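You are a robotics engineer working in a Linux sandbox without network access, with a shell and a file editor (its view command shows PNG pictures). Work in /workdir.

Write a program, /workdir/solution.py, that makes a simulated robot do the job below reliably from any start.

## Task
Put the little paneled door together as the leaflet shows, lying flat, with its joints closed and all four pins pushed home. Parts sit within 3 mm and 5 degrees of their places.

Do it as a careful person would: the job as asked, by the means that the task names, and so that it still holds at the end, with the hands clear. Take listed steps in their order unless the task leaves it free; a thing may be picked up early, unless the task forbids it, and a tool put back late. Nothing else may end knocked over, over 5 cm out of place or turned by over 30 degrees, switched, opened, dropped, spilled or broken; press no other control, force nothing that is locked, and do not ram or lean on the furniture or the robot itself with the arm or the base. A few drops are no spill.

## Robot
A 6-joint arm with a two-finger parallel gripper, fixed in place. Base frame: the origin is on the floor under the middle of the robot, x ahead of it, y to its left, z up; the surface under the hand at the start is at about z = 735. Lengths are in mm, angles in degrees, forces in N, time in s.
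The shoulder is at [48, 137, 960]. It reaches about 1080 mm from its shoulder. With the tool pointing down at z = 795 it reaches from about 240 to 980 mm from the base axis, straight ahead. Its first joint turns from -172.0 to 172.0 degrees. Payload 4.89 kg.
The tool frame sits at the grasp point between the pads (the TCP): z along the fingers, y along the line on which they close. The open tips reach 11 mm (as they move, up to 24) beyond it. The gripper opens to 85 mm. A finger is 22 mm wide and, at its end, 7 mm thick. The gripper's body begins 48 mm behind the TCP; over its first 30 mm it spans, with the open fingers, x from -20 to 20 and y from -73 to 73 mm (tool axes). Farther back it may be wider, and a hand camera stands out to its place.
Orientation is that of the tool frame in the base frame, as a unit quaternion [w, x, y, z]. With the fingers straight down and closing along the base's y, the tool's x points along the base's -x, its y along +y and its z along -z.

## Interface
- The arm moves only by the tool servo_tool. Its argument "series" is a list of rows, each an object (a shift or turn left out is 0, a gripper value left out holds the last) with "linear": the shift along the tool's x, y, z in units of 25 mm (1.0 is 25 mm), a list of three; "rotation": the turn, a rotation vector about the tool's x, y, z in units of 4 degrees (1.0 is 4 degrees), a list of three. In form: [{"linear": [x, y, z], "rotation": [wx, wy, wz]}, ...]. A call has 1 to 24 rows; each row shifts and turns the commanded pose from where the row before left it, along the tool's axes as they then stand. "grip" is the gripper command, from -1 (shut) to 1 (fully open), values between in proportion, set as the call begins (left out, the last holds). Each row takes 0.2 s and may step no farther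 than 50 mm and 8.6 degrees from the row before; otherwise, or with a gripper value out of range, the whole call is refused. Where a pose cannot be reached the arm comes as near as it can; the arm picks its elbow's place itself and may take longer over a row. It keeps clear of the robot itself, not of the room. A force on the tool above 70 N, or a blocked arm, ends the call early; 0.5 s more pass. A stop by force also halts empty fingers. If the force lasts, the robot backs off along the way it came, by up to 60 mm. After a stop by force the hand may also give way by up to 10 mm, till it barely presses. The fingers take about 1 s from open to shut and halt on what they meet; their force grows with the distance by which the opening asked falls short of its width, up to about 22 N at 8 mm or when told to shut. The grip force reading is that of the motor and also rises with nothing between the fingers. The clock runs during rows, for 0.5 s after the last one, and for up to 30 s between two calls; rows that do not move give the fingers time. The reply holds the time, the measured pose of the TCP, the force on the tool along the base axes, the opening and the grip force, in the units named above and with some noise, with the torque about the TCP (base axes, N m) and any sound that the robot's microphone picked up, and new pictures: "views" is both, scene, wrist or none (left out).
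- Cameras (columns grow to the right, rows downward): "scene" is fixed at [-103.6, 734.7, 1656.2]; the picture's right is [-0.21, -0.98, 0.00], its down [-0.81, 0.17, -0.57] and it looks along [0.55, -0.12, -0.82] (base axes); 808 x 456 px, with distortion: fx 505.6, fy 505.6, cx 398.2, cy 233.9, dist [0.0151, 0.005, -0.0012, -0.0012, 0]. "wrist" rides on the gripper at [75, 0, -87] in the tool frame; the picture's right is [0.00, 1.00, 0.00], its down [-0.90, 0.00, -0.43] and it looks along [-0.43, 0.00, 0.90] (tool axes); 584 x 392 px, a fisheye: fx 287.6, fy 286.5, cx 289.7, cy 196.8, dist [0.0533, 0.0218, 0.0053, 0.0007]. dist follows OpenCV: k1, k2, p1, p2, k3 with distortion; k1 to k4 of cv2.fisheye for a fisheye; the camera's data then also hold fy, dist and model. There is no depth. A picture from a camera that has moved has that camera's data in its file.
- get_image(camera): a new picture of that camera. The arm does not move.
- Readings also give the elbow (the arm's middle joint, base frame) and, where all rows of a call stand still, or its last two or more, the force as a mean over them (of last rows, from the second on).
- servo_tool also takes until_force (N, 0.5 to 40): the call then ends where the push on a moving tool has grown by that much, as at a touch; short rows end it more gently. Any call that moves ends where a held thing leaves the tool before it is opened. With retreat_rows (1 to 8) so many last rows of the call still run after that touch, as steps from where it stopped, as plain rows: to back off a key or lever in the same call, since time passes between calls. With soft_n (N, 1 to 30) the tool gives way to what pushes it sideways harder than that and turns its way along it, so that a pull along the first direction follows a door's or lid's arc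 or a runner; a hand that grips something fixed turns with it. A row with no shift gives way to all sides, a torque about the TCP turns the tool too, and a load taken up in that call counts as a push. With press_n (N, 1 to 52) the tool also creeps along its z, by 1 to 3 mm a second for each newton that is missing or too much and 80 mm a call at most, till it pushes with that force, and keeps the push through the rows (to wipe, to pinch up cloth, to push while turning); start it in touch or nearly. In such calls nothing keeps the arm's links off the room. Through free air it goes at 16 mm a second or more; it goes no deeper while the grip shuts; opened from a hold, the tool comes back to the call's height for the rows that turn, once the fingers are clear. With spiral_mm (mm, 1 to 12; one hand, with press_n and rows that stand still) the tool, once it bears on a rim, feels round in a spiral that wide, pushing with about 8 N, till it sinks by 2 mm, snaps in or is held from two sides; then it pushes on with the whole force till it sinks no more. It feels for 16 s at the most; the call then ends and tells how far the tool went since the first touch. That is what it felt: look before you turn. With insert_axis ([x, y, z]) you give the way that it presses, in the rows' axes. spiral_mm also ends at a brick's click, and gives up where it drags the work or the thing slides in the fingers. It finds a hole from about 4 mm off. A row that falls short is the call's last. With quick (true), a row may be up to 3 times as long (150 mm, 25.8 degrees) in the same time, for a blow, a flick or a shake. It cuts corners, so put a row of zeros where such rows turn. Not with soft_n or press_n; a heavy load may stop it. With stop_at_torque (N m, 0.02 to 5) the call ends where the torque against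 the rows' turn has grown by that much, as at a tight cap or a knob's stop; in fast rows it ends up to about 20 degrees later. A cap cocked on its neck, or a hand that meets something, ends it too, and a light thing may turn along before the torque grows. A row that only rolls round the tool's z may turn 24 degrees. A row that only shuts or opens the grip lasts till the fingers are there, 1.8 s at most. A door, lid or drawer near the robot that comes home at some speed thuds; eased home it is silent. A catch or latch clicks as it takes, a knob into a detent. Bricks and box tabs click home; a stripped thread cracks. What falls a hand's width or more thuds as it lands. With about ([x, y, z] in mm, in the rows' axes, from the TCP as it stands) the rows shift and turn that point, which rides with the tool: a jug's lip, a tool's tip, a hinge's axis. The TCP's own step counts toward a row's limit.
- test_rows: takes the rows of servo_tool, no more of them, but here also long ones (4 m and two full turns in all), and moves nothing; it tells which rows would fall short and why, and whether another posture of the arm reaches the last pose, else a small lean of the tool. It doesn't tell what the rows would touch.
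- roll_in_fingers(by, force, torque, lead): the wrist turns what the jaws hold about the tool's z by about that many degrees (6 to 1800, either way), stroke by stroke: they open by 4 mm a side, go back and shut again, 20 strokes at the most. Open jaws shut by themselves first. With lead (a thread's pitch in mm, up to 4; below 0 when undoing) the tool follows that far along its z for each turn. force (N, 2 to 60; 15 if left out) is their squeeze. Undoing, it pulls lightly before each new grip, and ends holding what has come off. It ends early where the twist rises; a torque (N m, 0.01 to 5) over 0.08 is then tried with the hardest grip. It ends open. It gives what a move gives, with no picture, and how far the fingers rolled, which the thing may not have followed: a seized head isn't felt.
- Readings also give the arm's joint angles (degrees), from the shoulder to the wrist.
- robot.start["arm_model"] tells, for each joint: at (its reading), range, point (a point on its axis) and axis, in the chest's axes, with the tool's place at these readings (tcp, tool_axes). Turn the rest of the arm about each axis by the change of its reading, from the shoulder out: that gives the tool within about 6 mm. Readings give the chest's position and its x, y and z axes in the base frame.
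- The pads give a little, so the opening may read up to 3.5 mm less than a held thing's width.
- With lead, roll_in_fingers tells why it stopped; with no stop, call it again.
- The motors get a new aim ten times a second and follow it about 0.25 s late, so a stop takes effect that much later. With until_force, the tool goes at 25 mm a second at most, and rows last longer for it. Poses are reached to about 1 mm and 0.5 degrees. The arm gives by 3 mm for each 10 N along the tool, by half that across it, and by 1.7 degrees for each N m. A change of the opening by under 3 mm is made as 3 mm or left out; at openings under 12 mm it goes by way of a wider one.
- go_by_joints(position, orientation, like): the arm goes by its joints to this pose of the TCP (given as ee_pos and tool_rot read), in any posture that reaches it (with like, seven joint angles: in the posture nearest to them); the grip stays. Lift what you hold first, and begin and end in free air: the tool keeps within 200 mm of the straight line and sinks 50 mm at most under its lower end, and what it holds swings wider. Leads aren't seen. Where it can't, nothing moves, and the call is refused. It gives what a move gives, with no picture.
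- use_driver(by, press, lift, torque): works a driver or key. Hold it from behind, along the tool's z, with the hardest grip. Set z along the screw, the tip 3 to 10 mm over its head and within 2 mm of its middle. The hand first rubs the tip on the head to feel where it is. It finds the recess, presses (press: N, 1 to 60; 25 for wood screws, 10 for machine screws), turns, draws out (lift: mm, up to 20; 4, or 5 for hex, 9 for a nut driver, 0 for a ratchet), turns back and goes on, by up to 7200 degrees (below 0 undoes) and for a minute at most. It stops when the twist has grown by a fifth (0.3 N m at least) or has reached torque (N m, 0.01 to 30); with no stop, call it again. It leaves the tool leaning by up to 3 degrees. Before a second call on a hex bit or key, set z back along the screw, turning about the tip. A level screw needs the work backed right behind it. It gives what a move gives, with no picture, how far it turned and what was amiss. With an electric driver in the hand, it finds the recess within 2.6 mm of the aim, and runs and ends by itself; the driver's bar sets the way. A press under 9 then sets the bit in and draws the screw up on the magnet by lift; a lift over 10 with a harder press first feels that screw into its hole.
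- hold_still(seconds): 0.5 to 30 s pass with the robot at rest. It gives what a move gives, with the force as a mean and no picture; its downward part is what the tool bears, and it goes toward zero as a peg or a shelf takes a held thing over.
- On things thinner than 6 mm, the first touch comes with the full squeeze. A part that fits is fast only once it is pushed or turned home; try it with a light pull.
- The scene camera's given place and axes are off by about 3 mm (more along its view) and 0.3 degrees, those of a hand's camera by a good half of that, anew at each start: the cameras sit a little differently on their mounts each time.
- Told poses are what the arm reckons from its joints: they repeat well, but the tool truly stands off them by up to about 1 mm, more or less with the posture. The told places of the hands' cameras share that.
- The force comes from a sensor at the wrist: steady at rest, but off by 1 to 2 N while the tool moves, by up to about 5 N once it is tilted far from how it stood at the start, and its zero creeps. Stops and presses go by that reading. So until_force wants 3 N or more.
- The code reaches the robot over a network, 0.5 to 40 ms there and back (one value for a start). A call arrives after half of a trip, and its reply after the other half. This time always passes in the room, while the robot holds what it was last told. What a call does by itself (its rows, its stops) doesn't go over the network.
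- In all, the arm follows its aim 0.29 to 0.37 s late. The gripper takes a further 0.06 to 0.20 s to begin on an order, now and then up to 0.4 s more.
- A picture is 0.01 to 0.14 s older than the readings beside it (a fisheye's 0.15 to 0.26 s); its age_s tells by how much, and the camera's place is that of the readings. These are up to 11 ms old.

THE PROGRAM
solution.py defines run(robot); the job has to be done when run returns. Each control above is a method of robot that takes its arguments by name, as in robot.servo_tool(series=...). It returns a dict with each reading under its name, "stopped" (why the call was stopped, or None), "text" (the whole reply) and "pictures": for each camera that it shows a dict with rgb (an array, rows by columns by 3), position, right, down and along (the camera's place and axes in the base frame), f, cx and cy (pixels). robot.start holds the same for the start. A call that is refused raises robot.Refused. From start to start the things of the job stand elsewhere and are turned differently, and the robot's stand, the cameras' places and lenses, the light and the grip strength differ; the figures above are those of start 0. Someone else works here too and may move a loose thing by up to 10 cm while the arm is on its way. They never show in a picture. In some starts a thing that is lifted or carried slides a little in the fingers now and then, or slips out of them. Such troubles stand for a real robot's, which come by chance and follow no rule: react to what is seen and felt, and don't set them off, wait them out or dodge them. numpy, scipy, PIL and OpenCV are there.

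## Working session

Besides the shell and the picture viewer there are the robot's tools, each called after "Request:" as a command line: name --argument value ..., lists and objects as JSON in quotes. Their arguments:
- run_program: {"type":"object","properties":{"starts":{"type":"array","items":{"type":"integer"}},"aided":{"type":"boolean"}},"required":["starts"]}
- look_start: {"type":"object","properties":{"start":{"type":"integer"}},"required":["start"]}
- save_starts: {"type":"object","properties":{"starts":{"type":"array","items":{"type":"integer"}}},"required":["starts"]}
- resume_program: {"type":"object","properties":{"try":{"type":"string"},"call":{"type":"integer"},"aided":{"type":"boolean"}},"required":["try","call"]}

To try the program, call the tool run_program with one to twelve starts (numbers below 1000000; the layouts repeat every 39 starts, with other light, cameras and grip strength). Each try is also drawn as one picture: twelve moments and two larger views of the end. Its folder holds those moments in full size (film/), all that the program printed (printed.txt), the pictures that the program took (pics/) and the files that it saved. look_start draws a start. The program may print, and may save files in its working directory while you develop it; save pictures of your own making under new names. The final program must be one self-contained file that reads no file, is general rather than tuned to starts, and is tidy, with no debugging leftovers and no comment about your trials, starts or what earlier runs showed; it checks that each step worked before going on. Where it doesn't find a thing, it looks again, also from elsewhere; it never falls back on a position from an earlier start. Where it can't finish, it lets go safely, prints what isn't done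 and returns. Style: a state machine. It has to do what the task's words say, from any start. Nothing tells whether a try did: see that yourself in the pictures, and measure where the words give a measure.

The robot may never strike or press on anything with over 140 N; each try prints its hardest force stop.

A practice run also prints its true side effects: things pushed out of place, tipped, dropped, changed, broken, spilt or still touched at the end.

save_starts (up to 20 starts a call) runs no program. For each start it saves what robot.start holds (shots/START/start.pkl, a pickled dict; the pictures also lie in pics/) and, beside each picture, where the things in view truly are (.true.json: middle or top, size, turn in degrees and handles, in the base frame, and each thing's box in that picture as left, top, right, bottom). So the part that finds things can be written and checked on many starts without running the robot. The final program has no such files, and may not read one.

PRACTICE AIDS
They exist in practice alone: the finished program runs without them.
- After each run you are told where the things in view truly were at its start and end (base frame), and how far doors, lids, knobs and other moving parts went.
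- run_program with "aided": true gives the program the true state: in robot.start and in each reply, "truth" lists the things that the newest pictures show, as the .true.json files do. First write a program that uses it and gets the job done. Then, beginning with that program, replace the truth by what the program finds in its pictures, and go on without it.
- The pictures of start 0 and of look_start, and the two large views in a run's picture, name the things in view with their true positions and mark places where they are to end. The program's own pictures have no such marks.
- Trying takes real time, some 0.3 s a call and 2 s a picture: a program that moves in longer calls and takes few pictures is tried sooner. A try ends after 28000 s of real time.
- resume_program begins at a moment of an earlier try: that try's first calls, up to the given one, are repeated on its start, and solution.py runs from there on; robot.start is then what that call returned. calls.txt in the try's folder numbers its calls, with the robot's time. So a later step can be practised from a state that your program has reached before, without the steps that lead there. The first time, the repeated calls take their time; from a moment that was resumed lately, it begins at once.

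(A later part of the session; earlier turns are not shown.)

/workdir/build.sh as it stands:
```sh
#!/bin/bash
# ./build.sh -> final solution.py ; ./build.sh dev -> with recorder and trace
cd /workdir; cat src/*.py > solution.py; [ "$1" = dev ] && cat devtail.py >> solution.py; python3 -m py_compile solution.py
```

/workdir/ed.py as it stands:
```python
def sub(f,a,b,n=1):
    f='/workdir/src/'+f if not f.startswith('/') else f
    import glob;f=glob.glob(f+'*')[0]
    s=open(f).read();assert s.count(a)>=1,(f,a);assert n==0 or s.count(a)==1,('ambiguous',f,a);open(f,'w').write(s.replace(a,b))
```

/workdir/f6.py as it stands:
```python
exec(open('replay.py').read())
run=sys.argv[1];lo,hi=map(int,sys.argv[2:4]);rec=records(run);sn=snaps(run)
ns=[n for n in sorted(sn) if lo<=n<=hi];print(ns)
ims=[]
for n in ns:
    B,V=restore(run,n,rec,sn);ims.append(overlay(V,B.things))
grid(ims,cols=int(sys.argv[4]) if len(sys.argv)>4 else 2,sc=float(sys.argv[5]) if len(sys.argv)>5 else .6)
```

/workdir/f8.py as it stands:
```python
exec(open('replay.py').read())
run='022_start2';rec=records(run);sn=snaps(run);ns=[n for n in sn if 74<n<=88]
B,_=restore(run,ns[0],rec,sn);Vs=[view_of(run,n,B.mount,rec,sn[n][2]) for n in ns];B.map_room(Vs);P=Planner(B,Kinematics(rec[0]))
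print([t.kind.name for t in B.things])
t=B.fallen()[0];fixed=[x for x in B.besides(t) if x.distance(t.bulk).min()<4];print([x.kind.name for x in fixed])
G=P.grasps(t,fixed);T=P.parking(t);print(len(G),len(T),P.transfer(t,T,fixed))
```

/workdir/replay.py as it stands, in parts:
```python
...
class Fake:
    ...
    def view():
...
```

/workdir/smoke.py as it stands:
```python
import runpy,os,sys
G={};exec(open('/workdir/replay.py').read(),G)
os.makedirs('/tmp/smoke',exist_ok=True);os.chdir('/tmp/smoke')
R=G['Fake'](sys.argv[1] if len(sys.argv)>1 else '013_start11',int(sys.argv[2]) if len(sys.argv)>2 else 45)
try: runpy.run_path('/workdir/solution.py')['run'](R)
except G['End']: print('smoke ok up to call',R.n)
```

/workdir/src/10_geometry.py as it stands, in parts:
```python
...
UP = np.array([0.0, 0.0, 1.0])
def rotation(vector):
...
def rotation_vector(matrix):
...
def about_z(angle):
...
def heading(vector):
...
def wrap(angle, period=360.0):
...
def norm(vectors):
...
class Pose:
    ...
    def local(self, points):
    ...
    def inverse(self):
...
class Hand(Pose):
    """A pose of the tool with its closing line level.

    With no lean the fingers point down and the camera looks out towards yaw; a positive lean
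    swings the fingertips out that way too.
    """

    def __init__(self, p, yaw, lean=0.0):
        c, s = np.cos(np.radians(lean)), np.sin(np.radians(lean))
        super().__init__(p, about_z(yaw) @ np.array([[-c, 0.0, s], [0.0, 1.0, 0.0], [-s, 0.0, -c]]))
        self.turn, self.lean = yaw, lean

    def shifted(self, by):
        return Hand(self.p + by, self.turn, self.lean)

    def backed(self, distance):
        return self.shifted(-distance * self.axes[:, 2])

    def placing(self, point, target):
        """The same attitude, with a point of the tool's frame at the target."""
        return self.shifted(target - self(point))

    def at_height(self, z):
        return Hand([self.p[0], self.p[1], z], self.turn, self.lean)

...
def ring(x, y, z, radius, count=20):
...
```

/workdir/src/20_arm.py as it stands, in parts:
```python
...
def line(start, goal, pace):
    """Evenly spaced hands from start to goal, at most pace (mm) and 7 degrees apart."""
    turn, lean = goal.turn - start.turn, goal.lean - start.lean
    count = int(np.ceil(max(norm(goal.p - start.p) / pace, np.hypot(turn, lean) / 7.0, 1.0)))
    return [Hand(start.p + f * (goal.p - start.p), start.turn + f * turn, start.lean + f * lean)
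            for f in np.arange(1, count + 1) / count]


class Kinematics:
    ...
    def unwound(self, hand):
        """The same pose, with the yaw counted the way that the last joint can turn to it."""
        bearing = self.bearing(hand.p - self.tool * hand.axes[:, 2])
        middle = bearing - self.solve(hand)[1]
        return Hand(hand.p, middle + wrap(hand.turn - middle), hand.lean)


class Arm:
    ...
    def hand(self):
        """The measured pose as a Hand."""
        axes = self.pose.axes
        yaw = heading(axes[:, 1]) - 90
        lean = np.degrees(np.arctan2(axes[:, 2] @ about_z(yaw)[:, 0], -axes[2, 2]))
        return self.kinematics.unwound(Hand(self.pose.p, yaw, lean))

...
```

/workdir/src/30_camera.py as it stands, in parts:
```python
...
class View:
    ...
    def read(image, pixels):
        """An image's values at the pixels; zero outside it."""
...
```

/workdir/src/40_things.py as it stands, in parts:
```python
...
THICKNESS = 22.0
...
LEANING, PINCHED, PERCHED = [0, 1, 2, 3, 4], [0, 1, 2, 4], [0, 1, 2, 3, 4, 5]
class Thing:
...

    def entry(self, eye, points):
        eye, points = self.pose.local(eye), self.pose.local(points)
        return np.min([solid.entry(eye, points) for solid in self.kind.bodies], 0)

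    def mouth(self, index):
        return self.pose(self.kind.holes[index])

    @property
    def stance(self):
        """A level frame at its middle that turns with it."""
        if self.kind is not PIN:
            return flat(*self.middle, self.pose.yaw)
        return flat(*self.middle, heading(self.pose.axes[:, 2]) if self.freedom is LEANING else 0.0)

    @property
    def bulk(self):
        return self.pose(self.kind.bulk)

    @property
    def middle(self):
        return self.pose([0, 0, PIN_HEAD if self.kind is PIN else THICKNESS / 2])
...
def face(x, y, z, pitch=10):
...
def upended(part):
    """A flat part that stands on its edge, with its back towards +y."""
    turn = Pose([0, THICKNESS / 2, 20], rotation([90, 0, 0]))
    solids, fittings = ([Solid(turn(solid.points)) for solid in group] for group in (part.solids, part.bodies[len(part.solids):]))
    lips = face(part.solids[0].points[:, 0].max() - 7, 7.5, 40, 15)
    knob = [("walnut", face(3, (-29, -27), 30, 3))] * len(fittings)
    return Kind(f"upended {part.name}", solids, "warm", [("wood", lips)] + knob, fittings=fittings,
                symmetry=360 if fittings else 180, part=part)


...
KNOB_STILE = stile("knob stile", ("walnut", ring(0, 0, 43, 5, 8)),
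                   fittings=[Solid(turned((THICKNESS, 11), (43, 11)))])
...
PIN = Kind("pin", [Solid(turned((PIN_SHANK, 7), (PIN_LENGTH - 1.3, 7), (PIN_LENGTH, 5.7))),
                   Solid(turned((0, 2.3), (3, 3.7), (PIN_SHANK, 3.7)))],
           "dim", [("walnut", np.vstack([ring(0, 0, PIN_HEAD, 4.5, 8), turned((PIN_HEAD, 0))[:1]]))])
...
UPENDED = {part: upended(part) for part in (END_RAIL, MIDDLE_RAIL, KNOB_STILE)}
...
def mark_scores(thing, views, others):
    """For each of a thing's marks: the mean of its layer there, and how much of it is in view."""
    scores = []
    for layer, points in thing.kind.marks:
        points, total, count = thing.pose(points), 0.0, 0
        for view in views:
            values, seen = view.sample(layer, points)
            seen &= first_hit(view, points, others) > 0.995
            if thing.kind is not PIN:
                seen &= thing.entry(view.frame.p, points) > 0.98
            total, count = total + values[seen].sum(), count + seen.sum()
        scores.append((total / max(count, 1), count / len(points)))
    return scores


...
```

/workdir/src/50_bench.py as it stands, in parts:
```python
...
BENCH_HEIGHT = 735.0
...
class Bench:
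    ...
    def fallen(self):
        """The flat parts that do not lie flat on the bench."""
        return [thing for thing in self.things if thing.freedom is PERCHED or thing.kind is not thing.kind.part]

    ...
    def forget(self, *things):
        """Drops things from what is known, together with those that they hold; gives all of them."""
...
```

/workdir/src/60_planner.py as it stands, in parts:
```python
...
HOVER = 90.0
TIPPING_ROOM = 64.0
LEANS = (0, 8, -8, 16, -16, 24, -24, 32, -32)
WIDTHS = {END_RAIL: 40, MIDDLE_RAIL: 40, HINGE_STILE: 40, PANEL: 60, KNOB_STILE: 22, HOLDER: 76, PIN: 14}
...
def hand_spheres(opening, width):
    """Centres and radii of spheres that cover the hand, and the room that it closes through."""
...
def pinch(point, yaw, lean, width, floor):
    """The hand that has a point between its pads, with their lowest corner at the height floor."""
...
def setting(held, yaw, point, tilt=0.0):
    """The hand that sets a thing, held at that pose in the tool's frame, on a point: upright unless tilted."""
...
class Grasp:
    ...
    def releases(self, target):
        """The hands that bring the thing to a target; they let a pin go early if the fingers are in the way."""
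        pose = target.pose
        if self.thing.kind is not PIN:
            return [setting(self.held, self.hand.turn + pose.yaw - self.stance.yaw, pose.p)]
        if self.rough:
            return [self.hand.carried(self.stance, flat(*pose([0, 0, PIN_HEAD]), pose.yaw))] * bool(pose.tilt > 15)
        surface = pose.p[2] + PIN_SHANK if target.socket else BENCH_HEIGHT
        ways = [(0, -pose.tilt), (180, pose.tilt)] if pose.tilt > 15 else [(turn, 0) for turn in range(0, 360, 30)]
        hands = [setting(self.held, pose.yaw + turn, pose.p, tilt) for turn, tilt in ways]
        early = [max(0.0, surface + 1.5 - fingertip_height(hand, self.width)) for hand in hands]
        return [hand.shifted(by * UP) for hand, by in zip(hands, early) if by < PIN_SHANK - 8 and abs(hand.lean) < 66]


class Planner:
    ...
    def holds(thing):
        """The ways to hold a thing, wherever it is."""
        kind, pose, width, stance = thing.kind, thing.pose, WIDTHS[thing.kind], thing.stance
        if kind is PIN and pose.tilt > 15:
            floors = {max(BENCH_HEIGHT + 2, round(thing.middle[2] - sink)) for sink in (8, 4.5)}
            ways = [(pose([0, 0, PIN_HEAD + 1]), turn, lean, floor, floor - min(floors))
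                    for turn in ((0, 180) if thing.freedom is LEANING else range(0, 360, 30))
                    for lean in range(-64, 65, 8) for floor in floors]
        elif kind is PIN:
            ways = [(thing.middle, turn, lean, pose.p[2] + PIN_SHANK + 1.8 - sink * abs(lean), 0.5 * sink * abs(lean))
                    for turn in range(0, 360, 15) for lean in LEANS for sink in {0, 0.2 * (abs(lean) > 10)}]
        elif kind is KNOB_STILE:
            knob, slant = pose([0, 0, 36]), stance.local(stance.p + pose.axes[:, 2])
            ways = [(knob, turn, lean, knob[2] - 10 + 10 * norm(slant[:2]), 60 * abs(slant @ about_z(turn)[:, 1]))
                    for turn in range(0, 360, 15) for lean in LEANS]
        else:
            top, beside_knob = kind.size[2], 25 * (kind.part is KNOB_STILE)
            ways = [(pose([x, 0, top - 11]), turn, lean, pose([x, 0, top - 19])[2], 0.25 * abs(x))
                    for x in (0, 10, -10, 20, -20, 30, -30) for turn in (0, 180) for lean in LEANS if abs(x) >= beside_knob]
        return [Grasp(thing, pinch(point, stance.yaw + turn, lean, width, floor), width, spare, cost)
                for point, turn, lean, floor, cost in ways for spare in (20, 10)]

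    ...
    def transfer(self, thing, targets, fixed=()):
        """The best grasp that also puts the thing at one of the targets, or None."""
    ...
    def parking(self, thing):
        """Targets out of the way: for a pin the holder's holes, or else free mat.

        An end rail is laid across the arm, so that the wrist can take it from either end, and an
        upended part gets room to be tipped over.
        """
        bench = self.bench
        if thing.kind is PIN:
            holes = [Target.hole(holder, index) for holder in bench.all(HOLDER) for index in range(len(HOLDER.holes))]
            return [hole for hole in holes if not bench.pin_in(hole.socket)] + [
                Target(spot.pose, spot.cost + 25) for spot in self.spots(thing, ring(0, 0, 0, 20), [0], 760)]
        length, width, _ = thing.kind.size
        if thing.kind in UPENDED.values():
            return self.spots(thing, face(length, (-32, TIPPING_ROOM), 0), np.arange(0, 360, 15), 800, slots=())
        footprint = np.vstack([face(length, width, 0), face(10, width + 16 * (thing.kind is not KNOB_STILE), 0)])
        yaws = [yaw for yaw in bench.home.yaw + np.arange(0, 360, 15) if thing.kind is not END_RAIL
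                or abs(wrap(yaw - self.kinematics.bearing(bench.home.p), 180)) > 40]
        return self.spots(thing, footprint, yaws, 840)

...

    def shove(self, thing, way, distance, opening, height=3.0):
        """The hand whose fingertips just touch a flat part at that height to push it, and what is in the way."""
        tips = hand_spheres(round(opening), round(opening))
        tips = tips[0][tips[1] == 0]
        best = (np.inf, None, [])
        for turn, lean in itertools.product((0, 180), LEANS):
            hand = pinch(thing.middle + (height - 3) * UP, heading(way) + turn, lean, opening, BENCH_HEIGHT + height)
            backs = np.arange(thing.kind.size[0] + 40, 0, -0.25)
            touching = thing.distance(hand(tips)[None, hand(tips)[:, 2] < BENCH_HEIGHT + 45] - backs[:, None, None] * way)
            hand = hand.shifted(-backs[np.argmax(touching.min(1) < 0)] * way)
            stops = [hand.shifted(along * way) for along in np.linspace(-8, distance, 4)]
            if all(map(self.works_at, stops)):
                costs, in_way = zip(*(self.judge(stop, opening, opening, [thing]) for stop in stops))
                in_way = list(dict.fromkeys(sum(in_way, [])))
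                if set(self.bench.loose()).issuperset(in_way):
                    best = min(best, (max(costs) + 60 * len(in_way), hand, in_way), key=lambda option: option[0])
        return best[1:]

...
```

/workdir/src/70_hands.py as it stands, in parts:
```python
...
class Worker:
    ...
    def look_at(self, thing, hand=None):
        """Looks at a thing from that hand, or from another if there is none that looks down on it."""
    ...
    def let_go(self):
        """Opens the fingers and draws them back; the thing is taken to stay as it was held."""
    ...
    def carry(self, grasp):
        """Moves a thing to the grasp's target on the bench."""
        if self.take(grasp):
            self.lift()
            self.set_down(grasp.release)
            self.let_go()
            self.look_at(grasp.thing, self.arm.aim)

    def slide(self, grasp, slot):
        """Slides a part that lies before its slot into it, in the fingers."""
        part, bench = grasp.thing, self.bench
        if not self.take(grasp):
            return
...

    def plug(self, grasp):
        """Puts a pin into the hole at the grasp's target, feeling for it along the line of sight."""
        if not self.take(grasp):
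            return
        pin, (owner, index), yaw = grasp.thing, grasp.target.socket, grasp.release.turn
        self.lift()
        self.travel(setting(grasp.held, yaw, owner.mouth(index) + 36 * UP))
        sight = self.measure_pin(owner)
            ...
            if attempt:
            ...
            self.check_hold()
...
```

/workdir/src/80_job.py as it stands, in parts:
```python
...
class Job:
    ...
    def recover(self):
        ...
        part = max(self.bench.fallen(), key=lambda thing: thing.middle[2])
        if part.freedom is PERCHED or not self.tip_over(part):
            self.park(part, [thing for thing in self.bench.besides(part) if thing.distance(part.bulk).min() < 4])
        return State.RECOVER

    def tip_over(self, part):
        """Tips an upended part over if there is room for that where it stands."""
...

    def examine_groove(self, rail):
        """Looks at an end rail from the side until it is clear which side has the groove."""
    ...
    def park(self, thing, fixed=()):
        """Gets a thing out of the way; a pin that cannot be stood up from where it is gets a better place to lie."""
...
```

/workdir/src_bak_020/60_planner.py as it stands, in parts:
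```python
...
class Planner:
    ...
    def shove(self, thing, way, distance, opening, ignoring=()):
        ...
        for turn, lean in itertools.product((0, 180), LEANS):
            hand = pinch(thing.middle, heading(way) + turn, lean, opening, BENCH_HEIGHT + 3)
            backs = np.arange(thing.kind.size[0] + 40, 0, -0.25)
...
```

Request:
resume_program --try "019_start2" --call 29

```text
start 2: the program ran to its end; ended at 877 s after 232 calls; force stops 0; side effects: none; picture: runs/023_start2/film.png
truly, at the start (base frame, mm): knob stile middle [420.0, 489.0, 756.0], turned -134.0 degrees; drilled end rail middle [426.0, 669.0, 746.0], turned 124.0 degrees; drilled end rail middle [749.0, 278.0, 746.0], turned 124.0 degrees; double-grooved rail middle [666.0, 418.0, 746.0], turned -61.0 degrees; raised panel middle [355.0, 830.0, 746.0], turned 50.0 degrees; raised panel middle [495.0, 324.0, 746.0], turned 44.0 degrees; walnut pin middle [364.0, 525.0, 751.0], turned -73.0 degrees; walnut pin middle [543.0, 470.0, 751.0], turned 33.0 degrees; walnut pin middle [283.0, 485.0, 751.0], turned 132.0 degrees; walnut pin middle [280.0, 786.0, 751.0], turned 65.0 degrees; turned spacer middle [688.0, 116.0, 755.0], turned -51.0 degrees; turned spacer middle [721.0, 51.0, 755.0], turned -51.0 degrees; large drill bushing middle [772.0, 159.0, 757.0], turned -51.0 degrees; small drill bushing middle [799.0, 126.0, 757.0], turned -51.0 degrees; bushing holder middle [803.0, 157.0, 748.0], turned -51.0 degrees; medium drill bushing middle [794.0, 203.0, 757.0], turned -51.0 degrees
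truly, at the end (base frame, mm): knob stile middle [608.0, 229.0, 755.0], turned -135.0 degrees; drilled end rail middle [426.0, 669.0, 746.0], turned 124.0 degrees; drilled end rail middle [749.0, 278.0, 746.0], turned 124.0 degrees; double-grooved rail middle [666.0, 418.0, 746.0], turned -61.0 degrees; raised panel middle [355.0, 830.0, 746.0], turned 50.0 degrees; raised panel middle [495.0, 324.0, 746.0], turned 44.0 degrees; walnut pin middle [364.0, 525.0, 751.0], turned -73.0 degrees; walnut pin middle [477.0, 484.0, 742.0], turned 78.0 degrees; walnut pin middle [283.0, 485.0, 751.0], turned 132.0 degrees; walnut pin middle [280.0, 786.0, 751.0], turned 65.0 degrees; turned spacer middle [688.0, 116.0, 755.0], turned -51.0 degrees; large drill bushing middle [772.0, 159.0, 757.0], turned -51.0 degrees; turned spacer middle [721.0, 51.0, 755.0], turned -51.0 degrees; medium drill bushing middle [794.0, 203.0, 757.0], turned -51.0 degrees; bushing holder middle [803.0, 157.0, 748.0], turned -51.0 degrees; small drill bushing middle [820.0, 170.0, 757.0], turned -51.0 degrees
truly, parts that move: brown mailer right inner wall turns from 90 (shut) to 0 (open) degrees: -0 at the start, -0 to -0 on the way, -0 at the end; brown mailer right wall top turns from 90 (shut) to 0 (open) degrees: -0 at the start, -0 to -0 on the way, -0 at the end; brown mailer right outer wall turns from 90 (shut) to 0 (open) degrees: -0 at the start, -0 to -0 on the way, -0 at the end; brown mailer right lid wing turns from 90 (shut) to 0 (open) degrees: 0 at the start, 0 to 0 on the way, 0 at the end
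While laying a fallen part flat: the upended knob stile is not where it was.
While finding the parts: the knob stile is not to be seen.
While finding the parts: the knob stile is not to be seen.
While finding the parts: the knob stile is not to be seen.
While finding the parts: the knob stile is not to be seen.
While finding the parts: the knob stile is not to be seen.
Not done: middle rail, end rail, end rail, panel, panel, knob stile, pin, pin, pin, pin
```

```bash
cd /workdir && export OMP_NUM_THREADS=1 OPENBLAS_NUM_THREADS=1 && ./tr.sh 023_start2 | cut -c1-200 | tail -n +10 | head -30; awk '$1>=74 && $1<=90' runs/023_start2/trace.txt | grep -v "      " | cut -c1-170; python3 f6.py 023_start2 75 88 2 .6
```

```text
 ex:upe 
[88 examined 0.72 upended knob stile(278.6,-193.7,96.5d) L-]
[88 SETBACK the knob stile is not to be seen @ ['run', 'survey']]
 ex:upe 
[124 examined 0.74 upended knob stile(278.9,-193.9,96.5d) L-]
[124 SETBACK the knob stile is not to be seen @ ['run', 'survey']]
 ex:upe 
[160 examined 0.73 upended knob stile(278.7,-193.7,96.5d) L-]
[160 SETBACK the knob stile is not to be seen @ ['run', 'survey']]
 ex:upe 
[196 examined 0.75 upended knob stile(278.7,-193.8,96.6d) L-]
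[196 SETBACK the knob stile is not to be seen @ ['run', 'survey']]
 ex:upe 
[232 examined 0.74 upended knob stile(278.8,-193.9,96.5d) L-]
[232 SETBACK the knob stile is not to be seen @ ['run', 'survey']]
[232 END cpu 340]

 81  317s EXAMINE upended knob stile(278.8,-194.1,96.6d) L-
 88  362s   examined 0.72 upended knob stile(278.6,-193.7,96.5d) L-
 88  362s SETBACK the knob stile is not to be seen @ ['run', 'survey']
[77, 79, 81, 83, 85, 88]
```

View /workdir/v/a.png

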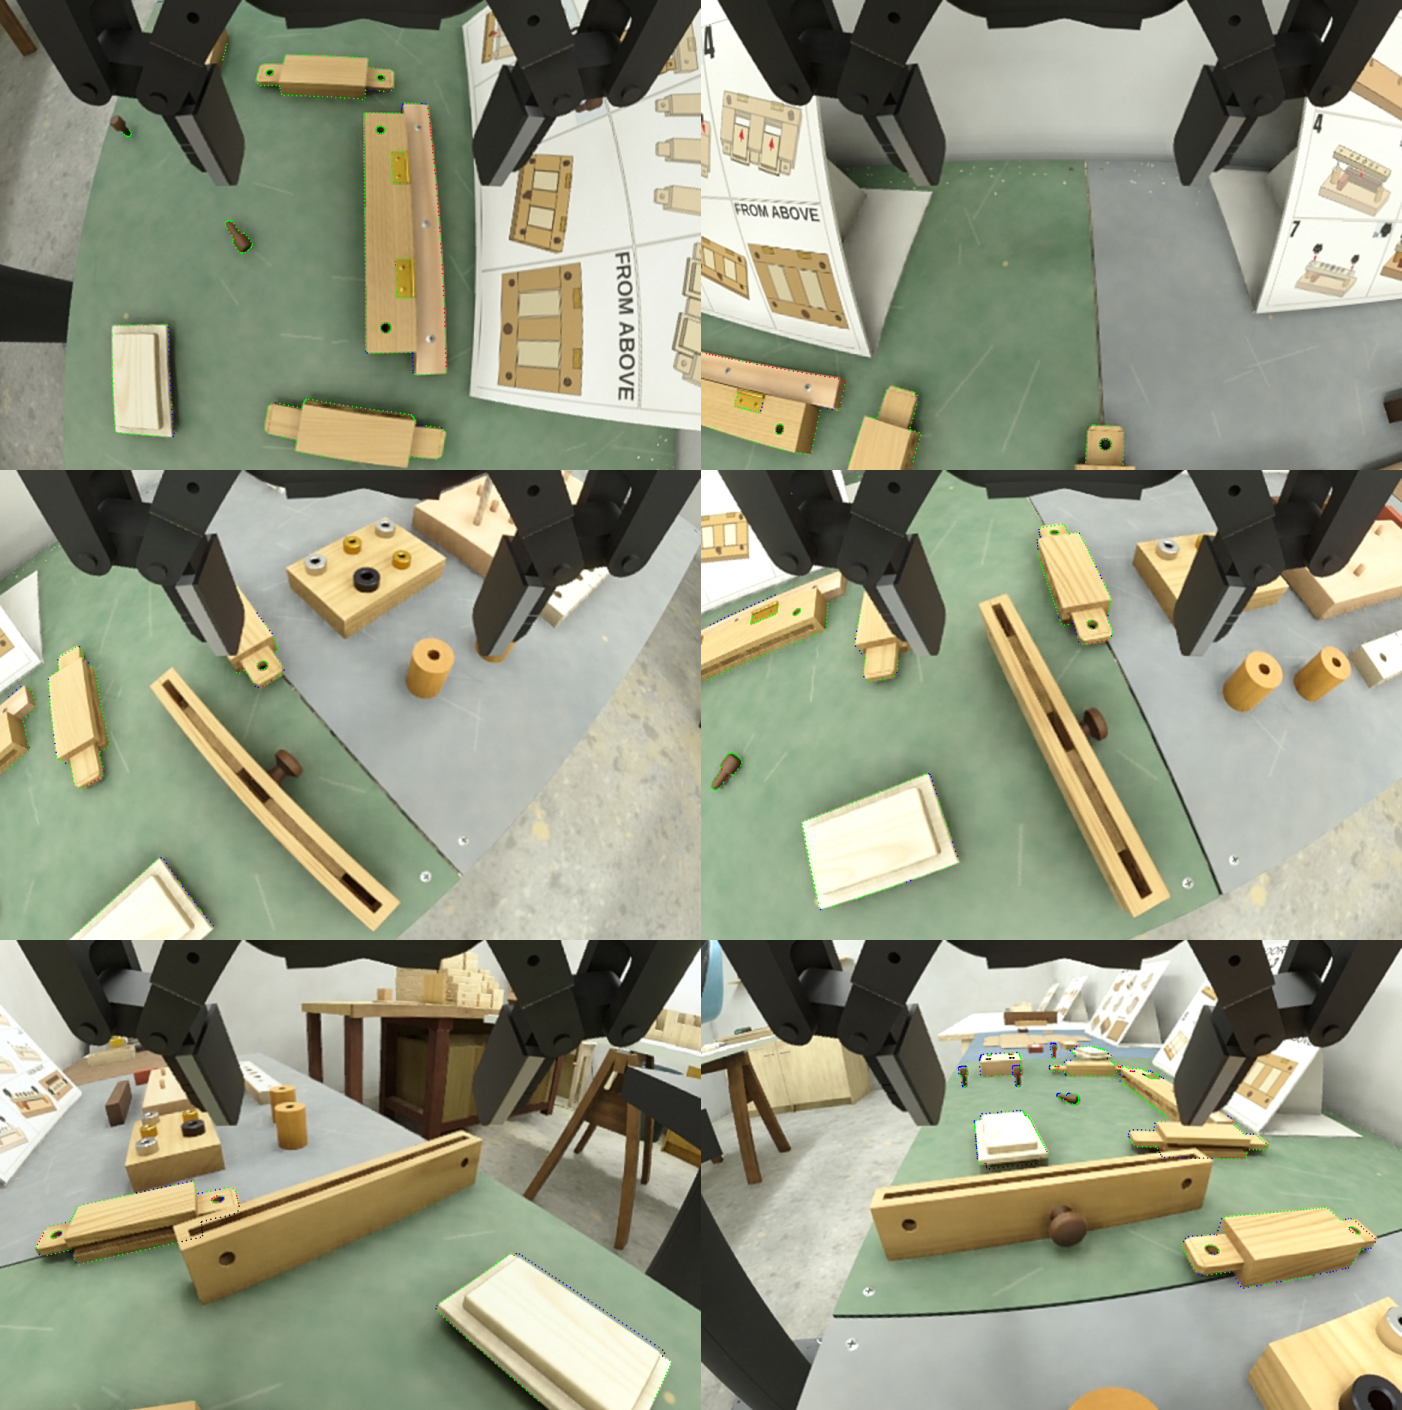

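```bash
cd /workdir && export OMP_NUM_THREADS=1 OPENBLAS_NUM_THREADS=1 && python3 - <<'E'
exec(open('ed.py').read())
sub('40','''face(3, (-29, -27), 30, 3))]''','''turn(ring(0, 0, 39, 3, 8)))]''')
sub('40','''    def entry(self, eye, points):
        eye, points = self.pose.local(eye), self.pose.local(points)
        return np.min([solid.entry(eye, points) for solid in self.kind.bodies], 0)''','''    def entry(self, eye, points, solids=None):
        eye, points = self.pose.local(eye), self.pose.local(points)
        return np.min([solid.entry(eye, points) for solid in solids or self.kind.bodies], 0)''')
sub('40',"seen &= thing.entry(view.frame.p, points) > 0.98","seen &= thing.entry(view.frame.p, points, thing.kind.solids) > 0.98")
E
python3 f7.py 023_start2 82 88 KNOB_STILE;  python3 f7.py 023_start2 53 68 KNOB_STILE; ./build.sh dev; awk '$1>=30 && $1<=56' runs/023_start2/trace.txt | grep -v "       " | cut -c1-170
```

```text
[83, 85, 88]
['knob stile']
8.002965211868286
0.98 upended knob stile [ 278.64 -193.66    0.  ] 0 45 True [[1.0, 3.0], [1.0, 2.0]] 0.98
0.7 upended knob stile [-307.95 -150.01   17.94] 22 44 True [[0.86, 1.0], [0.89, 1.0]] 0.7
0.47 upended knob stile [-249.6   -96.69   12.81] 19 120 True [[0.65, 1.0], [0.39, 1.0]] 0.47
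0.37 upended knob stile [-250.99 -110.34   11.73] 3 -60 True [[0.71, 1.0], [0.72, 1.0]] 0.37
[54, 56, 58, 60, 62, 64, 66, 68]
['knob stile']
18.570520162582397
1.0 upended knob stile [ 278.94 -194.01    0.  ] 0 45 True [[1.0, 3.6], [0.91, 2.62]] 1.0
0.36 knob stile [ 279.18 -192.23    9.65] 7 -130 True [[0.66, 4.0], [0.33, 3.5], [0.6, 3.75]] 0.36
0.32 upended knob stile [428.33 -80.7    8.62] 25 151 True [[0.58, 1.3], [0.25, 1.0]] 0.32
0.31 knob stile [ 282.77 -206.65    8.7 ] 9 -129 True [[0.64, 3.95], [0.23, 3.25], [0.54, 3.5]] 0.31
 31  181s   examined 0.81 upended knob stile(92.8,-66.0,123.1d,PERCHED z15 t9) L-
 31  181s EXAMINE pin(-3.8,-146.9,z6.7,t89) L-
 38  204s   examined 0.90 pin(-3.7,-146.7,z6.8,t89) L-
 38  204s SURVEY mount [ 2.41  0.65  0.83 -0.13  0.08 -0.04] pads -0.27
 38  204s CARRY upended knob stile(92.8,-66.0,123.1d,PERCHED z15 t9) L0.81 turn123 lean0 op42.0 cost8 -> (280,-194)
 40  208s   look upended knob stile(93.2,-66.1,123.0d,PERCHED z15 t9) L0.89
 42  212s     move ok miss [ 0.5  0.3 -0. ] F [-0. -0.  0.] op42.5
 43  214s     grip 21.8 32N
 46  223s     move STOP stopped in row 8: the force on the tool  miss [ 1.  -0.4  2. ] F [-0.  0.  0.] op21.8
 50  228s   look upended knob stile(279.0,-194.0,96.5d) L1.00
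 52  232s SETBACK the upended knob stile is not where it was @ ['tip_over', 'tip_over', 'look_at', 'look']
```

Request:
resume_program --try "019_start2" --call 29

```text
start 2: the program ran to its end; ended at 2373 s after 950 calls; force stops 0; side effects: none; picture: runs/024_start2/film.png
truly, at the start (base frame, mm): knob stile middle [420.0, 489.0, 756.0], turned -134.0 degrees; drilled end rail middle [426.0, 669.0, 746.0], turned 124.0 degrees; drilled end rail middle [749.0, 278.0, 746.0], turned 124.0 degrees; double-grooved rail middle [666.0, 418.0, 746.0], turned -61.0 degrees; raised panel middle [355.0, 830.0, 746.0], turned 50.0 degrees; raised panel middle [495.0, 324.0, 746.0], turned 44.0 degrees; walnut pin middle [364.0, 525.0, 751.0], turned -73.0 degrees; walnut pin middle [543.0, 470.0, 751.0], turned 33.0 degrees; walnut pin middle [283.0, 485.0, 751.0], turned 132.0 degrees; walnut pin middle [280.0, 786.0, 751.0], turned 65.0 degrees; turned spacer middle [688.0, 116.0, 755.0], turned -51.0 degrees; turned spacer middle [721.0, 51.0, 755.0], turned -51.0 degrees; large drill bushing middle [772.0, 159.0, 757.0], turned -51.0 degrees; small drill bushing middle [799.0, 126.0, 757.0], turned -51.0 degrees; bushing holder middle [803.0, 157.0, 748.0], turned -51.0 degrees; medium drill bushing middle [794.0, 203.0, 757.0], turned -51.0 degrees
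truly, at the end (base frame, mm): knob stile middle [477.0, 495.0, 756.0], turned 129.0 degrees; drilled end rail middle [472.0, 605.0, 746.0], turned -51.0 degrees; drilled end rail middle [584.0, 465.0, 746.0], turned 129.0 degrees; double-grooved rail middle [528.0, 535.0, 746.0], turned -52.0 degrees; raised panel middle [501.0, 570.0, 746.0], turned -51.0 degrees; raised panel middle [557.0, 500.0, 746.0], turned 129.0 degrees; walnut pin middle [425.0, 568.0, 753.0], turned -67.0 degrees; walnut pin middle [519.0, 643.0, 753.0], turned 70.0 degrees; walnut pin middle [631.0, 502.0, 753.0], turned -175.0 degrees; walnut pin middle [537.0, 427.0, 753.0], turned 43.0 degrees; hinge stile middle [579.0, 575.0, 746.0], turned -51.0 degrees; pin holder middle [269.0, 604.0, 750.0], turned -50.0 degrees; leaflet middle [692.0, 728.0, 868.0], turned -57.0 degrees
truly, parts that move: brown mailer right inner wall turns from 90 (shut) to 0 (open) degrees: -0 at the start, -0 to -0 on the way, -0 at the end; brown mailer right wall top turns from 90 (shut) to 0 (open) degrees: -0 at the start, -0 to -0 on the way, -0 at the end; brown mailer right outer wall turns from 90 (shut) to 0 (open) degrees: -0 at the start, -0 to -0 on the way, -0 at the end; brown mailer right front ear turns from 90 (shut) to 0 (open) degrees: -0 at the start, -0 to -0 on the way, -0 at the end; brown mailer right back ear turns from 90 (shut) to 0 (open) degrees: 0 at the start, 0 to 0 on the way, 0 at the end
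While pinning the hinge side: a move was stopped: stopped in row 3: the held thing left the tool; the commanded pose is now the measured one.
While pinning the knob side: a move was stopped: stopped in row 12: the held thing left the tool; the commanded pose is now the measured one.
The door is put together.
```

```bash
cd /workdir && ./tr.sh $(ls runs | tail -1) | cut -c1-260
```

```text
== 024_start2
ex:hin 
[24 examined 0.64 hinge stile(0.1,-0.3,0.1d) L-]
 ex:upe 
[31 examined 0.88 upended knob stile(93.1,-66.0,123.2d,PERCHED z15 t9) L-]
 ex:pin 
[38 examined 0.91 pin(-3.3,-147.0,z6.8,t89) L-]
 ca:upe ex:upe 
[77 examined 0.98 upended knob stile(237.1,-198.3,96.3d) L-]
 ca:upe ex:upe 
[117 examined 0.99 upended knob stile(287.5,-185.4,-83.7d) L-]
 ca:upe ex:upe 
[156 examined 0.98 upended knob stile(286.7,-187.4,-83.6d) L-]
 ca:upe ex:upe 
[195 examined 0.99 upended knob stile(290.6,-193.5,-83.9d) L-]
 ca:upe ex:upe 
[235 examined 1.00 upended knob stile(234.6,-196.1,96.9d) L-]
 ca:upe ex:upe 
[275 examined 0.98 upended knob stile(286.9,-186.0,-83.5d) L-]
 ca:upe ex:upe 
[314 examined 0.99 upended knob stile(280.8,-188.5,-83.5d) L-]
 ca:upe ex:upe 
[355 examined 0.98 upended knob stile(236.4,-192.9,96.6d) L-]
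 ca:upe ex:upe 
[395 examined 0.99 upended knob stile(293.1,-188.9,-83.5d) L-]
 ca:upe ex:upe 
[435 examined 0.97 upended knob stile(240.0,-194.0,97.0d) L-]
 ca:upe ex:upe 
[475 examined 0.97 upended knob stile(290.8,-186.3,-83.6d) L-]
 ca:upe ex:upe 
[514 examined 0.98 upended knob stile(285.1,-192.6,-83.7d) L-]
 ca:upe ex:upe 
[555 examined 0.98 upended knob stile(236.8,-195.9,96.3d) L-]
 ca:upe ca:end sl:end pl:pin ca:end sl:end pl:pin/-40 [659 stop [-0.2, -0.1, 10.9]] [662 stop [0.7, 0.2, 9.1]] [667 stop [-0.3, 0.4, 9.3]] ca:mid sl:mid pl:pin [706 stop [-145.0, -244.9, -1.1]] 
[706 SETBACK  row 3: the held thing left the tool @ ['bring', 'plug', 'travel', 'go']]
 ex:pin 
[729 examined 0.91 pin(-104.8,-282.6,z6.8,t89) L-]
 pl:pin/-40 pr:pin pl:pin pr:pin ca:pan sl:pan pu:pan/8 ca:pan sl:pan pu:pan/8 ca:kno sl:kno pl:pin [864 stop [-220.5, 11.4, 8.7]] 
[864 SETBACK  row 12: the held thing left the tool @ ['bring', 'plug', 'travel', 'go']]
 ex:pin 
[886 examined 0.90 pin(-288.3,-146.1,z3.1,t80) L-]
 ca:pin pl:pin/32 
[909 load L1.0>1.0 step [2.  0.2 0. ] [-0. -6. -0.] true []]
 pr:pin pl:pin pr:pin 
[950 END cpu 455]
```

```bash
cd /workdir && export OMP_NUM_THREADS=1 OPENBLAS_NUM_THREADS=1 && python3 - <<'E'
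exec(open('ed.py').read())
sub('10','''    """A pose of the tool with its closing line level.

    With no lean the fingers point down and the camera looks out towards yaw; a positive lean
    swings the fingertips out that way too.
    """

    def __init__(self, p, yaw, lean=0.0):
        c, s = np.cos(np.radians(lean)), np.sin(np.radians(lean))
        super().__init__(p, about_z(yaw) @ np.array([[-c, 0.0, s], [0.0, 1.0, 0.0], [-s, 0.0, -c]]))
        self.turn, self.lean = yaw, lean

    def shifted(self, by):
        return Hand(self.p + by, self.turn, self.lean)
''','''    """A pose of the tool.

    With no lean the fingers point down and the camera looks out towards yaw; a positive lean
    swings the fingertips out that way too.  cant is the slope of the closing line.
    """

    def __init__(self, p, yaw, lean=0.0, cant=0.0):
        c, s = np.cos(np.radians(lean)), np.sin(np.radians(lean))
        axes = np.array([[-c, 0.0, s], [0.0, 1.0, 0.0], [-s, 0.0, -c]])
        super().__init__(p, about_z(yaw) @ (rotation([cant, 0, 0]) @ axes if cant else axes))
        self.turn, self.lean, self.cant = yaw, lean, cant

    def shifted(self, by):
        return Hand(self.p + by, self.turn, self.lean, self.cant)
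''')
sub('10',"return Hand([self.p[0], self.p[1], z], self.turn, self.lean)","return self.shifted((z - self.p[2]) * UP)")
sub('20','''    turn, lean = goal.turn - start.turn, goal.lean - start.lean
    count = int(np.ceil(max(norm(goal.p - start.p) / pace, np.hypot(turn, lean) / 7.0, 1.0)))
    return [Hand(start.p + f * (goal.p - start.p), start.turn + f * turn, start.lean + f * lean)
            for f in np.arange(1, count + 1) / count]''','''    first, last = (np.array([hand.turn, hand.lean, hand.cant]) for hand in (start, goal))
    swing = norm(last - first) * (1.3 if max(abs(start.cant), abs(goal.cant)) > 2 else 1.0)
    count = int(np.ceil(max(norm(goal.p - start.p) / pace, swing / 7.0, 1.0)))
    return [Hand(start.p + f * (goal.p - start.p), *(first + f * (last - first))) for f in np.arange(1, count + 1) / count]''')
sub('20',"middle + wrap(hand.turn - middle), hand.lean)","middle + wrap(hand.turn - middle), hand.lean, hand.cant)")
sub('20','''        lean = np.degrees(np.arctan2(axes[:, 2] @ about_z(yaw)[:, 0], -axes[2, 2]))
        return self.kinematics.unwound(Hand(self.pose.p, yaw, lean))''','''        x, _, z = about_z(yaw)[:, 0] @ axes
        return self.kinematics.unwound(Hand(self.pose.p, yaw, heading([-x, z]), round(np.degrees(np.arcsin(axes[2, 1])) / 2) * 2))''')
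sub('60','''    def shove(self, thing, way, distance, opening, height=3.0):
        """The hand whose fingertips just touch a flat part at that height to push it, and what is in the way."""''','''    def shove(self, thing, way, distance, opening):
        """The hand whose fingertips just touch a flat part in order to push it, and what is in the way."""''')
sub('60',"pinch(thing.middle + (height - 3) * UP, heading(way) + turn, lean, opening, BENCH_HEIGHT + height)","pinch(thing.middle, heading(way) + turn, lean, opening, BENCH_HEIGHT + 3)")
sub('60','''TIPPING_ROOM = 64.0
''','''TIPPING_ANGLE = 42.0
''')
sub('60',"face(length, (-32, TIPPING_ROOM), 0)","face(length, (-15, 55), 0)")
sub('60',"thing.kind in UPENDED.values()","thing.upended")
sub('60','''        """The hands that bring the thing to a target; they let a pin go early if the fingers are in the way."""
        pose = target.pose
        if self.thing.kind is not PIN:
            return [setting(self.held, self.hand.turn + pose.yaw - self.stance.yaw, pose.p)]
''','''        """The hands that bring the thing to a target.

        They lean an upended part until it falls on its back, and let a pin go early if the fingers are in the way.
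        """
        pose = target.pose
        if self.thing.kind is not PIN:
            hand = setting(self.held, self.hand.turn + pose.yaw - self.stance.yaw, pose.p)
            if self.thing.upended:
                edge, cant = [0, THICKNESS / 2, 0], -TIPPING_ANGLE * np.cos(np.radians(hand.turn - pose.yaw))
                hand = Hand(hand.p, hand.turn, hand.lean, cant).placing(self.held(edge), pose(edge))
            return [hand]
''')
sub('60','''            top, beside_knob = kind.size[2], 25 * (kind.part is KNOB_STILE)
            ways = [(pose([x, 0, top - 11]), turn, lean, pose([x, 0, top - 19])[2], 0.25 * abs(x))
''','''            middle, floor = (33, 26) if thing.upended else (THICKNESS / 2, 3)
            beside_knob = 25 * (kind.part is KNOB_STILE)
            ways = [(pose([x, 0, middle]), turn, lean, pose([x, 0, floor])[2], 0.25 * abs(x))
''')
sub('40','''    @property
    def bulk(self):''','''    @property
    def upended(self):
        return self.kind is not self.kind.part

    @property
    def bulk(self):''')
sub('50',"or thing.kind is not thing.kind.part]","or thing.upended]")
s=open('src/70_hands.py').read();a=s.index("    def tip_over");b=s.index("    def plug(");open('src/70_hands.py','w').write(s[:a]+s[b:])
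s=open('src/80_job.py').read();a=s.index("    def tip_over");b=s.index("    def examine_groove");open('src/80_job.py','w').write(s[:a]+s[b:])
sub('80','''        if part.freedom is PERCHED or not self.tip_over(part):
            self.park(part,''','''        self.park(part,''')
sub('70','''            self.let_go()
            self.look_at(grasp.thing, self.arm.aim)

    def slide''','''            self.let_go()
            if grasp.thing.upended:
                self.bench.forget(grasp.thing)
            else:
                self.look_at(grasp.thing, self.arm.aim)

    def slide''')
sub('70','''        """Moves a thing to the grasp's target on the bench."""''','''        """Moves a thing to the grasp's target on the bench; one that it tips over has to be found anew."""''')
E
python3 - <<'E'
exec(open('dev.py').read())
h=Hand([1,2,3],33,-20,42);axes=h.axes;yaw=heading(axes[:,1])-90;x,_,z=about_z(yaw)[:,0]@axes;print(yaw,heading([-x,z]),np.degrees(np.arcsin(axes[2,1])))
L=[Hand([0,0,0],0,32,0)]+line(Hand([0,0,0],0,32,0),Hand([0,0,0],-60,32,42),25);print(max(norm(rotation_vector(a.axes.T@b.axes)) for a,b in zip(L,L[1:])))
L=[Hand([0,0,0],0,0,42)]+line(Hand([0,0,0],0,0,42),Hand([0,0,0],60,60,42),25);print(max(norm(rotation_vector(a.axes.T@b.axes)) for a,b in zip(L,L[1:])))
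E
cat >> f8.py <<'E'
g=P.transfer(t,T,fixed);print(g.release.turn,g.release.lean,g.release.cant,g.opening,g.cost);p=g.target.pose.inverse()*g.release*g.held;print(p.p,p.axes[:,2])
c,r=hand_spheres(round(g.opening),22);print((g.release(c)[:,2]-r).min()-735)
E
python3 f8.py; ./build.sh dev;  python3 smoke.py 018_start3 30 | tail -1
```

```text
33.000000000000014 -19.999999999999986 42.0
5.230979840846944
3.050070408462594
['batten', 'pin holder', 'end rail', 'end rail', 'middle rail', 'panel', 'panel', 'pin', 'pin', 'pin', 'pin', 'upended knob stile']
[]
72 43 <__main__.Grasp object at 0x7f54e28ad5a0>
30.0 0.5897322250287402 -42.0 42.0 10.00280111015372
[0.   3.45 8.  ] [-0.    0.73  0.69]
7.833909186776964
smoke ok up to call 30
```

Request:
resume_program --try "019_start2" --call 29

```text
start 2: the program ran to its end; ended at 750 s after 341 calls; force stops 0; side effects: none; picture: runs/025_start2/film.png
truly, at the start (base frame, mm): knob stile middle [420.0, 489.0, 756.0], turned -134.0 degrees; drilled end rail middle [426.0, 669.0, 746.0], turned 124.0 degrees; drilled end rail middle [749.0, 278.0, 746.0], turned 124.0 degrees; double-grooved rail middle [666.0, 418.0, 746.0], turned -61.0 degrees; raised panel middle [355.0, 830.0, 746.0], turned 50.0 degrees; raised panel middle [495.0, 324.0, 746.0], turned 44.0 degrees; walnut pin middle [364.0, 525.0, 751.0], turned -73.0 degrees; walnut pin middle [543.0, 470.0, 751.0], turned 33.0 degrees; walnut pin middle [283.0, 485.0, 751.0], turned 132.0 degrees; walnut pin middle [280.0, 786.0, 751.0], turned 65.0 degrees; turned spacer middle [688.0, 116.0, 755.0], turned -51.0 degrees; turned spacer middle [721.0, 51.0, 755.0], turned -51.0 degrees; large drill bushing middle [772.0, 159.0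, 757.0], turned -51.0 degrees; small drill bushing middle [799.0, 126.0, 757.0], turned -51.0 degrees; bushing holder middle [803.0, 157.0, 748.0], turned -51.0 degrees; medium drill bushing middle [794.0, 203.0, 757.0], turned -51.0 degrees
truly, at the end (base frame, mm): knob stile middle [478.0, 493.0, 756.0], turned 129.0 degrees; drilled end rail middle [473.0, 604.0, 746.0], turned -51.0 degrees; drilled end rail middle [585.0, 463.0, 746.0], turned 129.0 degrees; double-grooved rail middle [529.0, 534.0, 746.0], turned -51.0 degrees; raised panel middle [501.0, 570.0, 746.0], turned -51.0 degrees; raised panel middle [558.0, 499.0, 746.0], turned 129.0 degrees; walnut pin middle [426.0, 566.0, 753.0], turned -72.0 degrees; walnut pin middle [520.0, 642.0, 753.0], turned 67.0 degrees; walnut pin middle [632.0, 501.0, 753.0], turned 123.0 degrees; walnut pin middle [538.0, 425.0, 753.0], turned 44.0 degrees; hinge stile middle [580.0, 575.0, 746.0], turned -51.0 degrees; pin holder middle [269.0, 603.0, 750.0], turned -51.0 degrees; leaflet middle [692.0, 728.0, 868.0], turned -57.0 degrees
truly, parts that move: brown mailer right inner wall turns from 90 (shut) to 0 (open) degrees: -0 at the start, -0 to -0 on the way, -0 at the end; brown mailer right wall top turns from 90 (shut) to 0 (open) degrees: -0 at the start, -0 to -0 on the way, -0 at the end; brown mailer right outer wall turns from 90 (shut) to 0 (open) degrees: -0 at the start, -0 to -0 on the way, -0 at the end; brown mailer right front ear turns from 90 (shut) to 0 (open) degrees: -0 at the start, -0 to -0 on the way, -0 at the end; brown mailer right back ear turns from 90 (shut) to 0 (open) degrees: 0 at the start, 0 to 0 on the way, 0 at the end; brown mailer right lid wing turns from 90 (shut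) to 0 (open) degrees: 0 at the start, 0 to 0 on the way, 0 at the end
The door is put together.
```

```bash
cd /workdir && ./tr.sh $(ls runs | tail -1) | cut -c1-260
```

```text
== 025_start2
ex:hin 
[24 examined 0.65 hinge stile(-0.2,-0.4,0.0d) L-]
 ex:upe 
[31 examined 0.88 upended knob stile(93.0,-65.8,123.1d,PERCHED z15 t9) L-]
 ex:pin 
[38 examined 0.91 pin(-3.5,-146.9,z6.9,t89) L-]
 ca:upe/8 ca:end sl:end pl:pin ca:end sl:end pl:pin/-40 ca:mid sl:mid pl:pin pr:pin pl:pin pr:pin ca:pan [215 stop [0.4, 0.1, 9.3]] sl:pan pu:pan/8 ca:pan [246 stop [-0.2, 0.1, 9.7]] sl:pan pu:pan/8 ca:kno sl:kno pl:pin pr:pin pl:pin pr:pin 
[341 END cpu 85]
```

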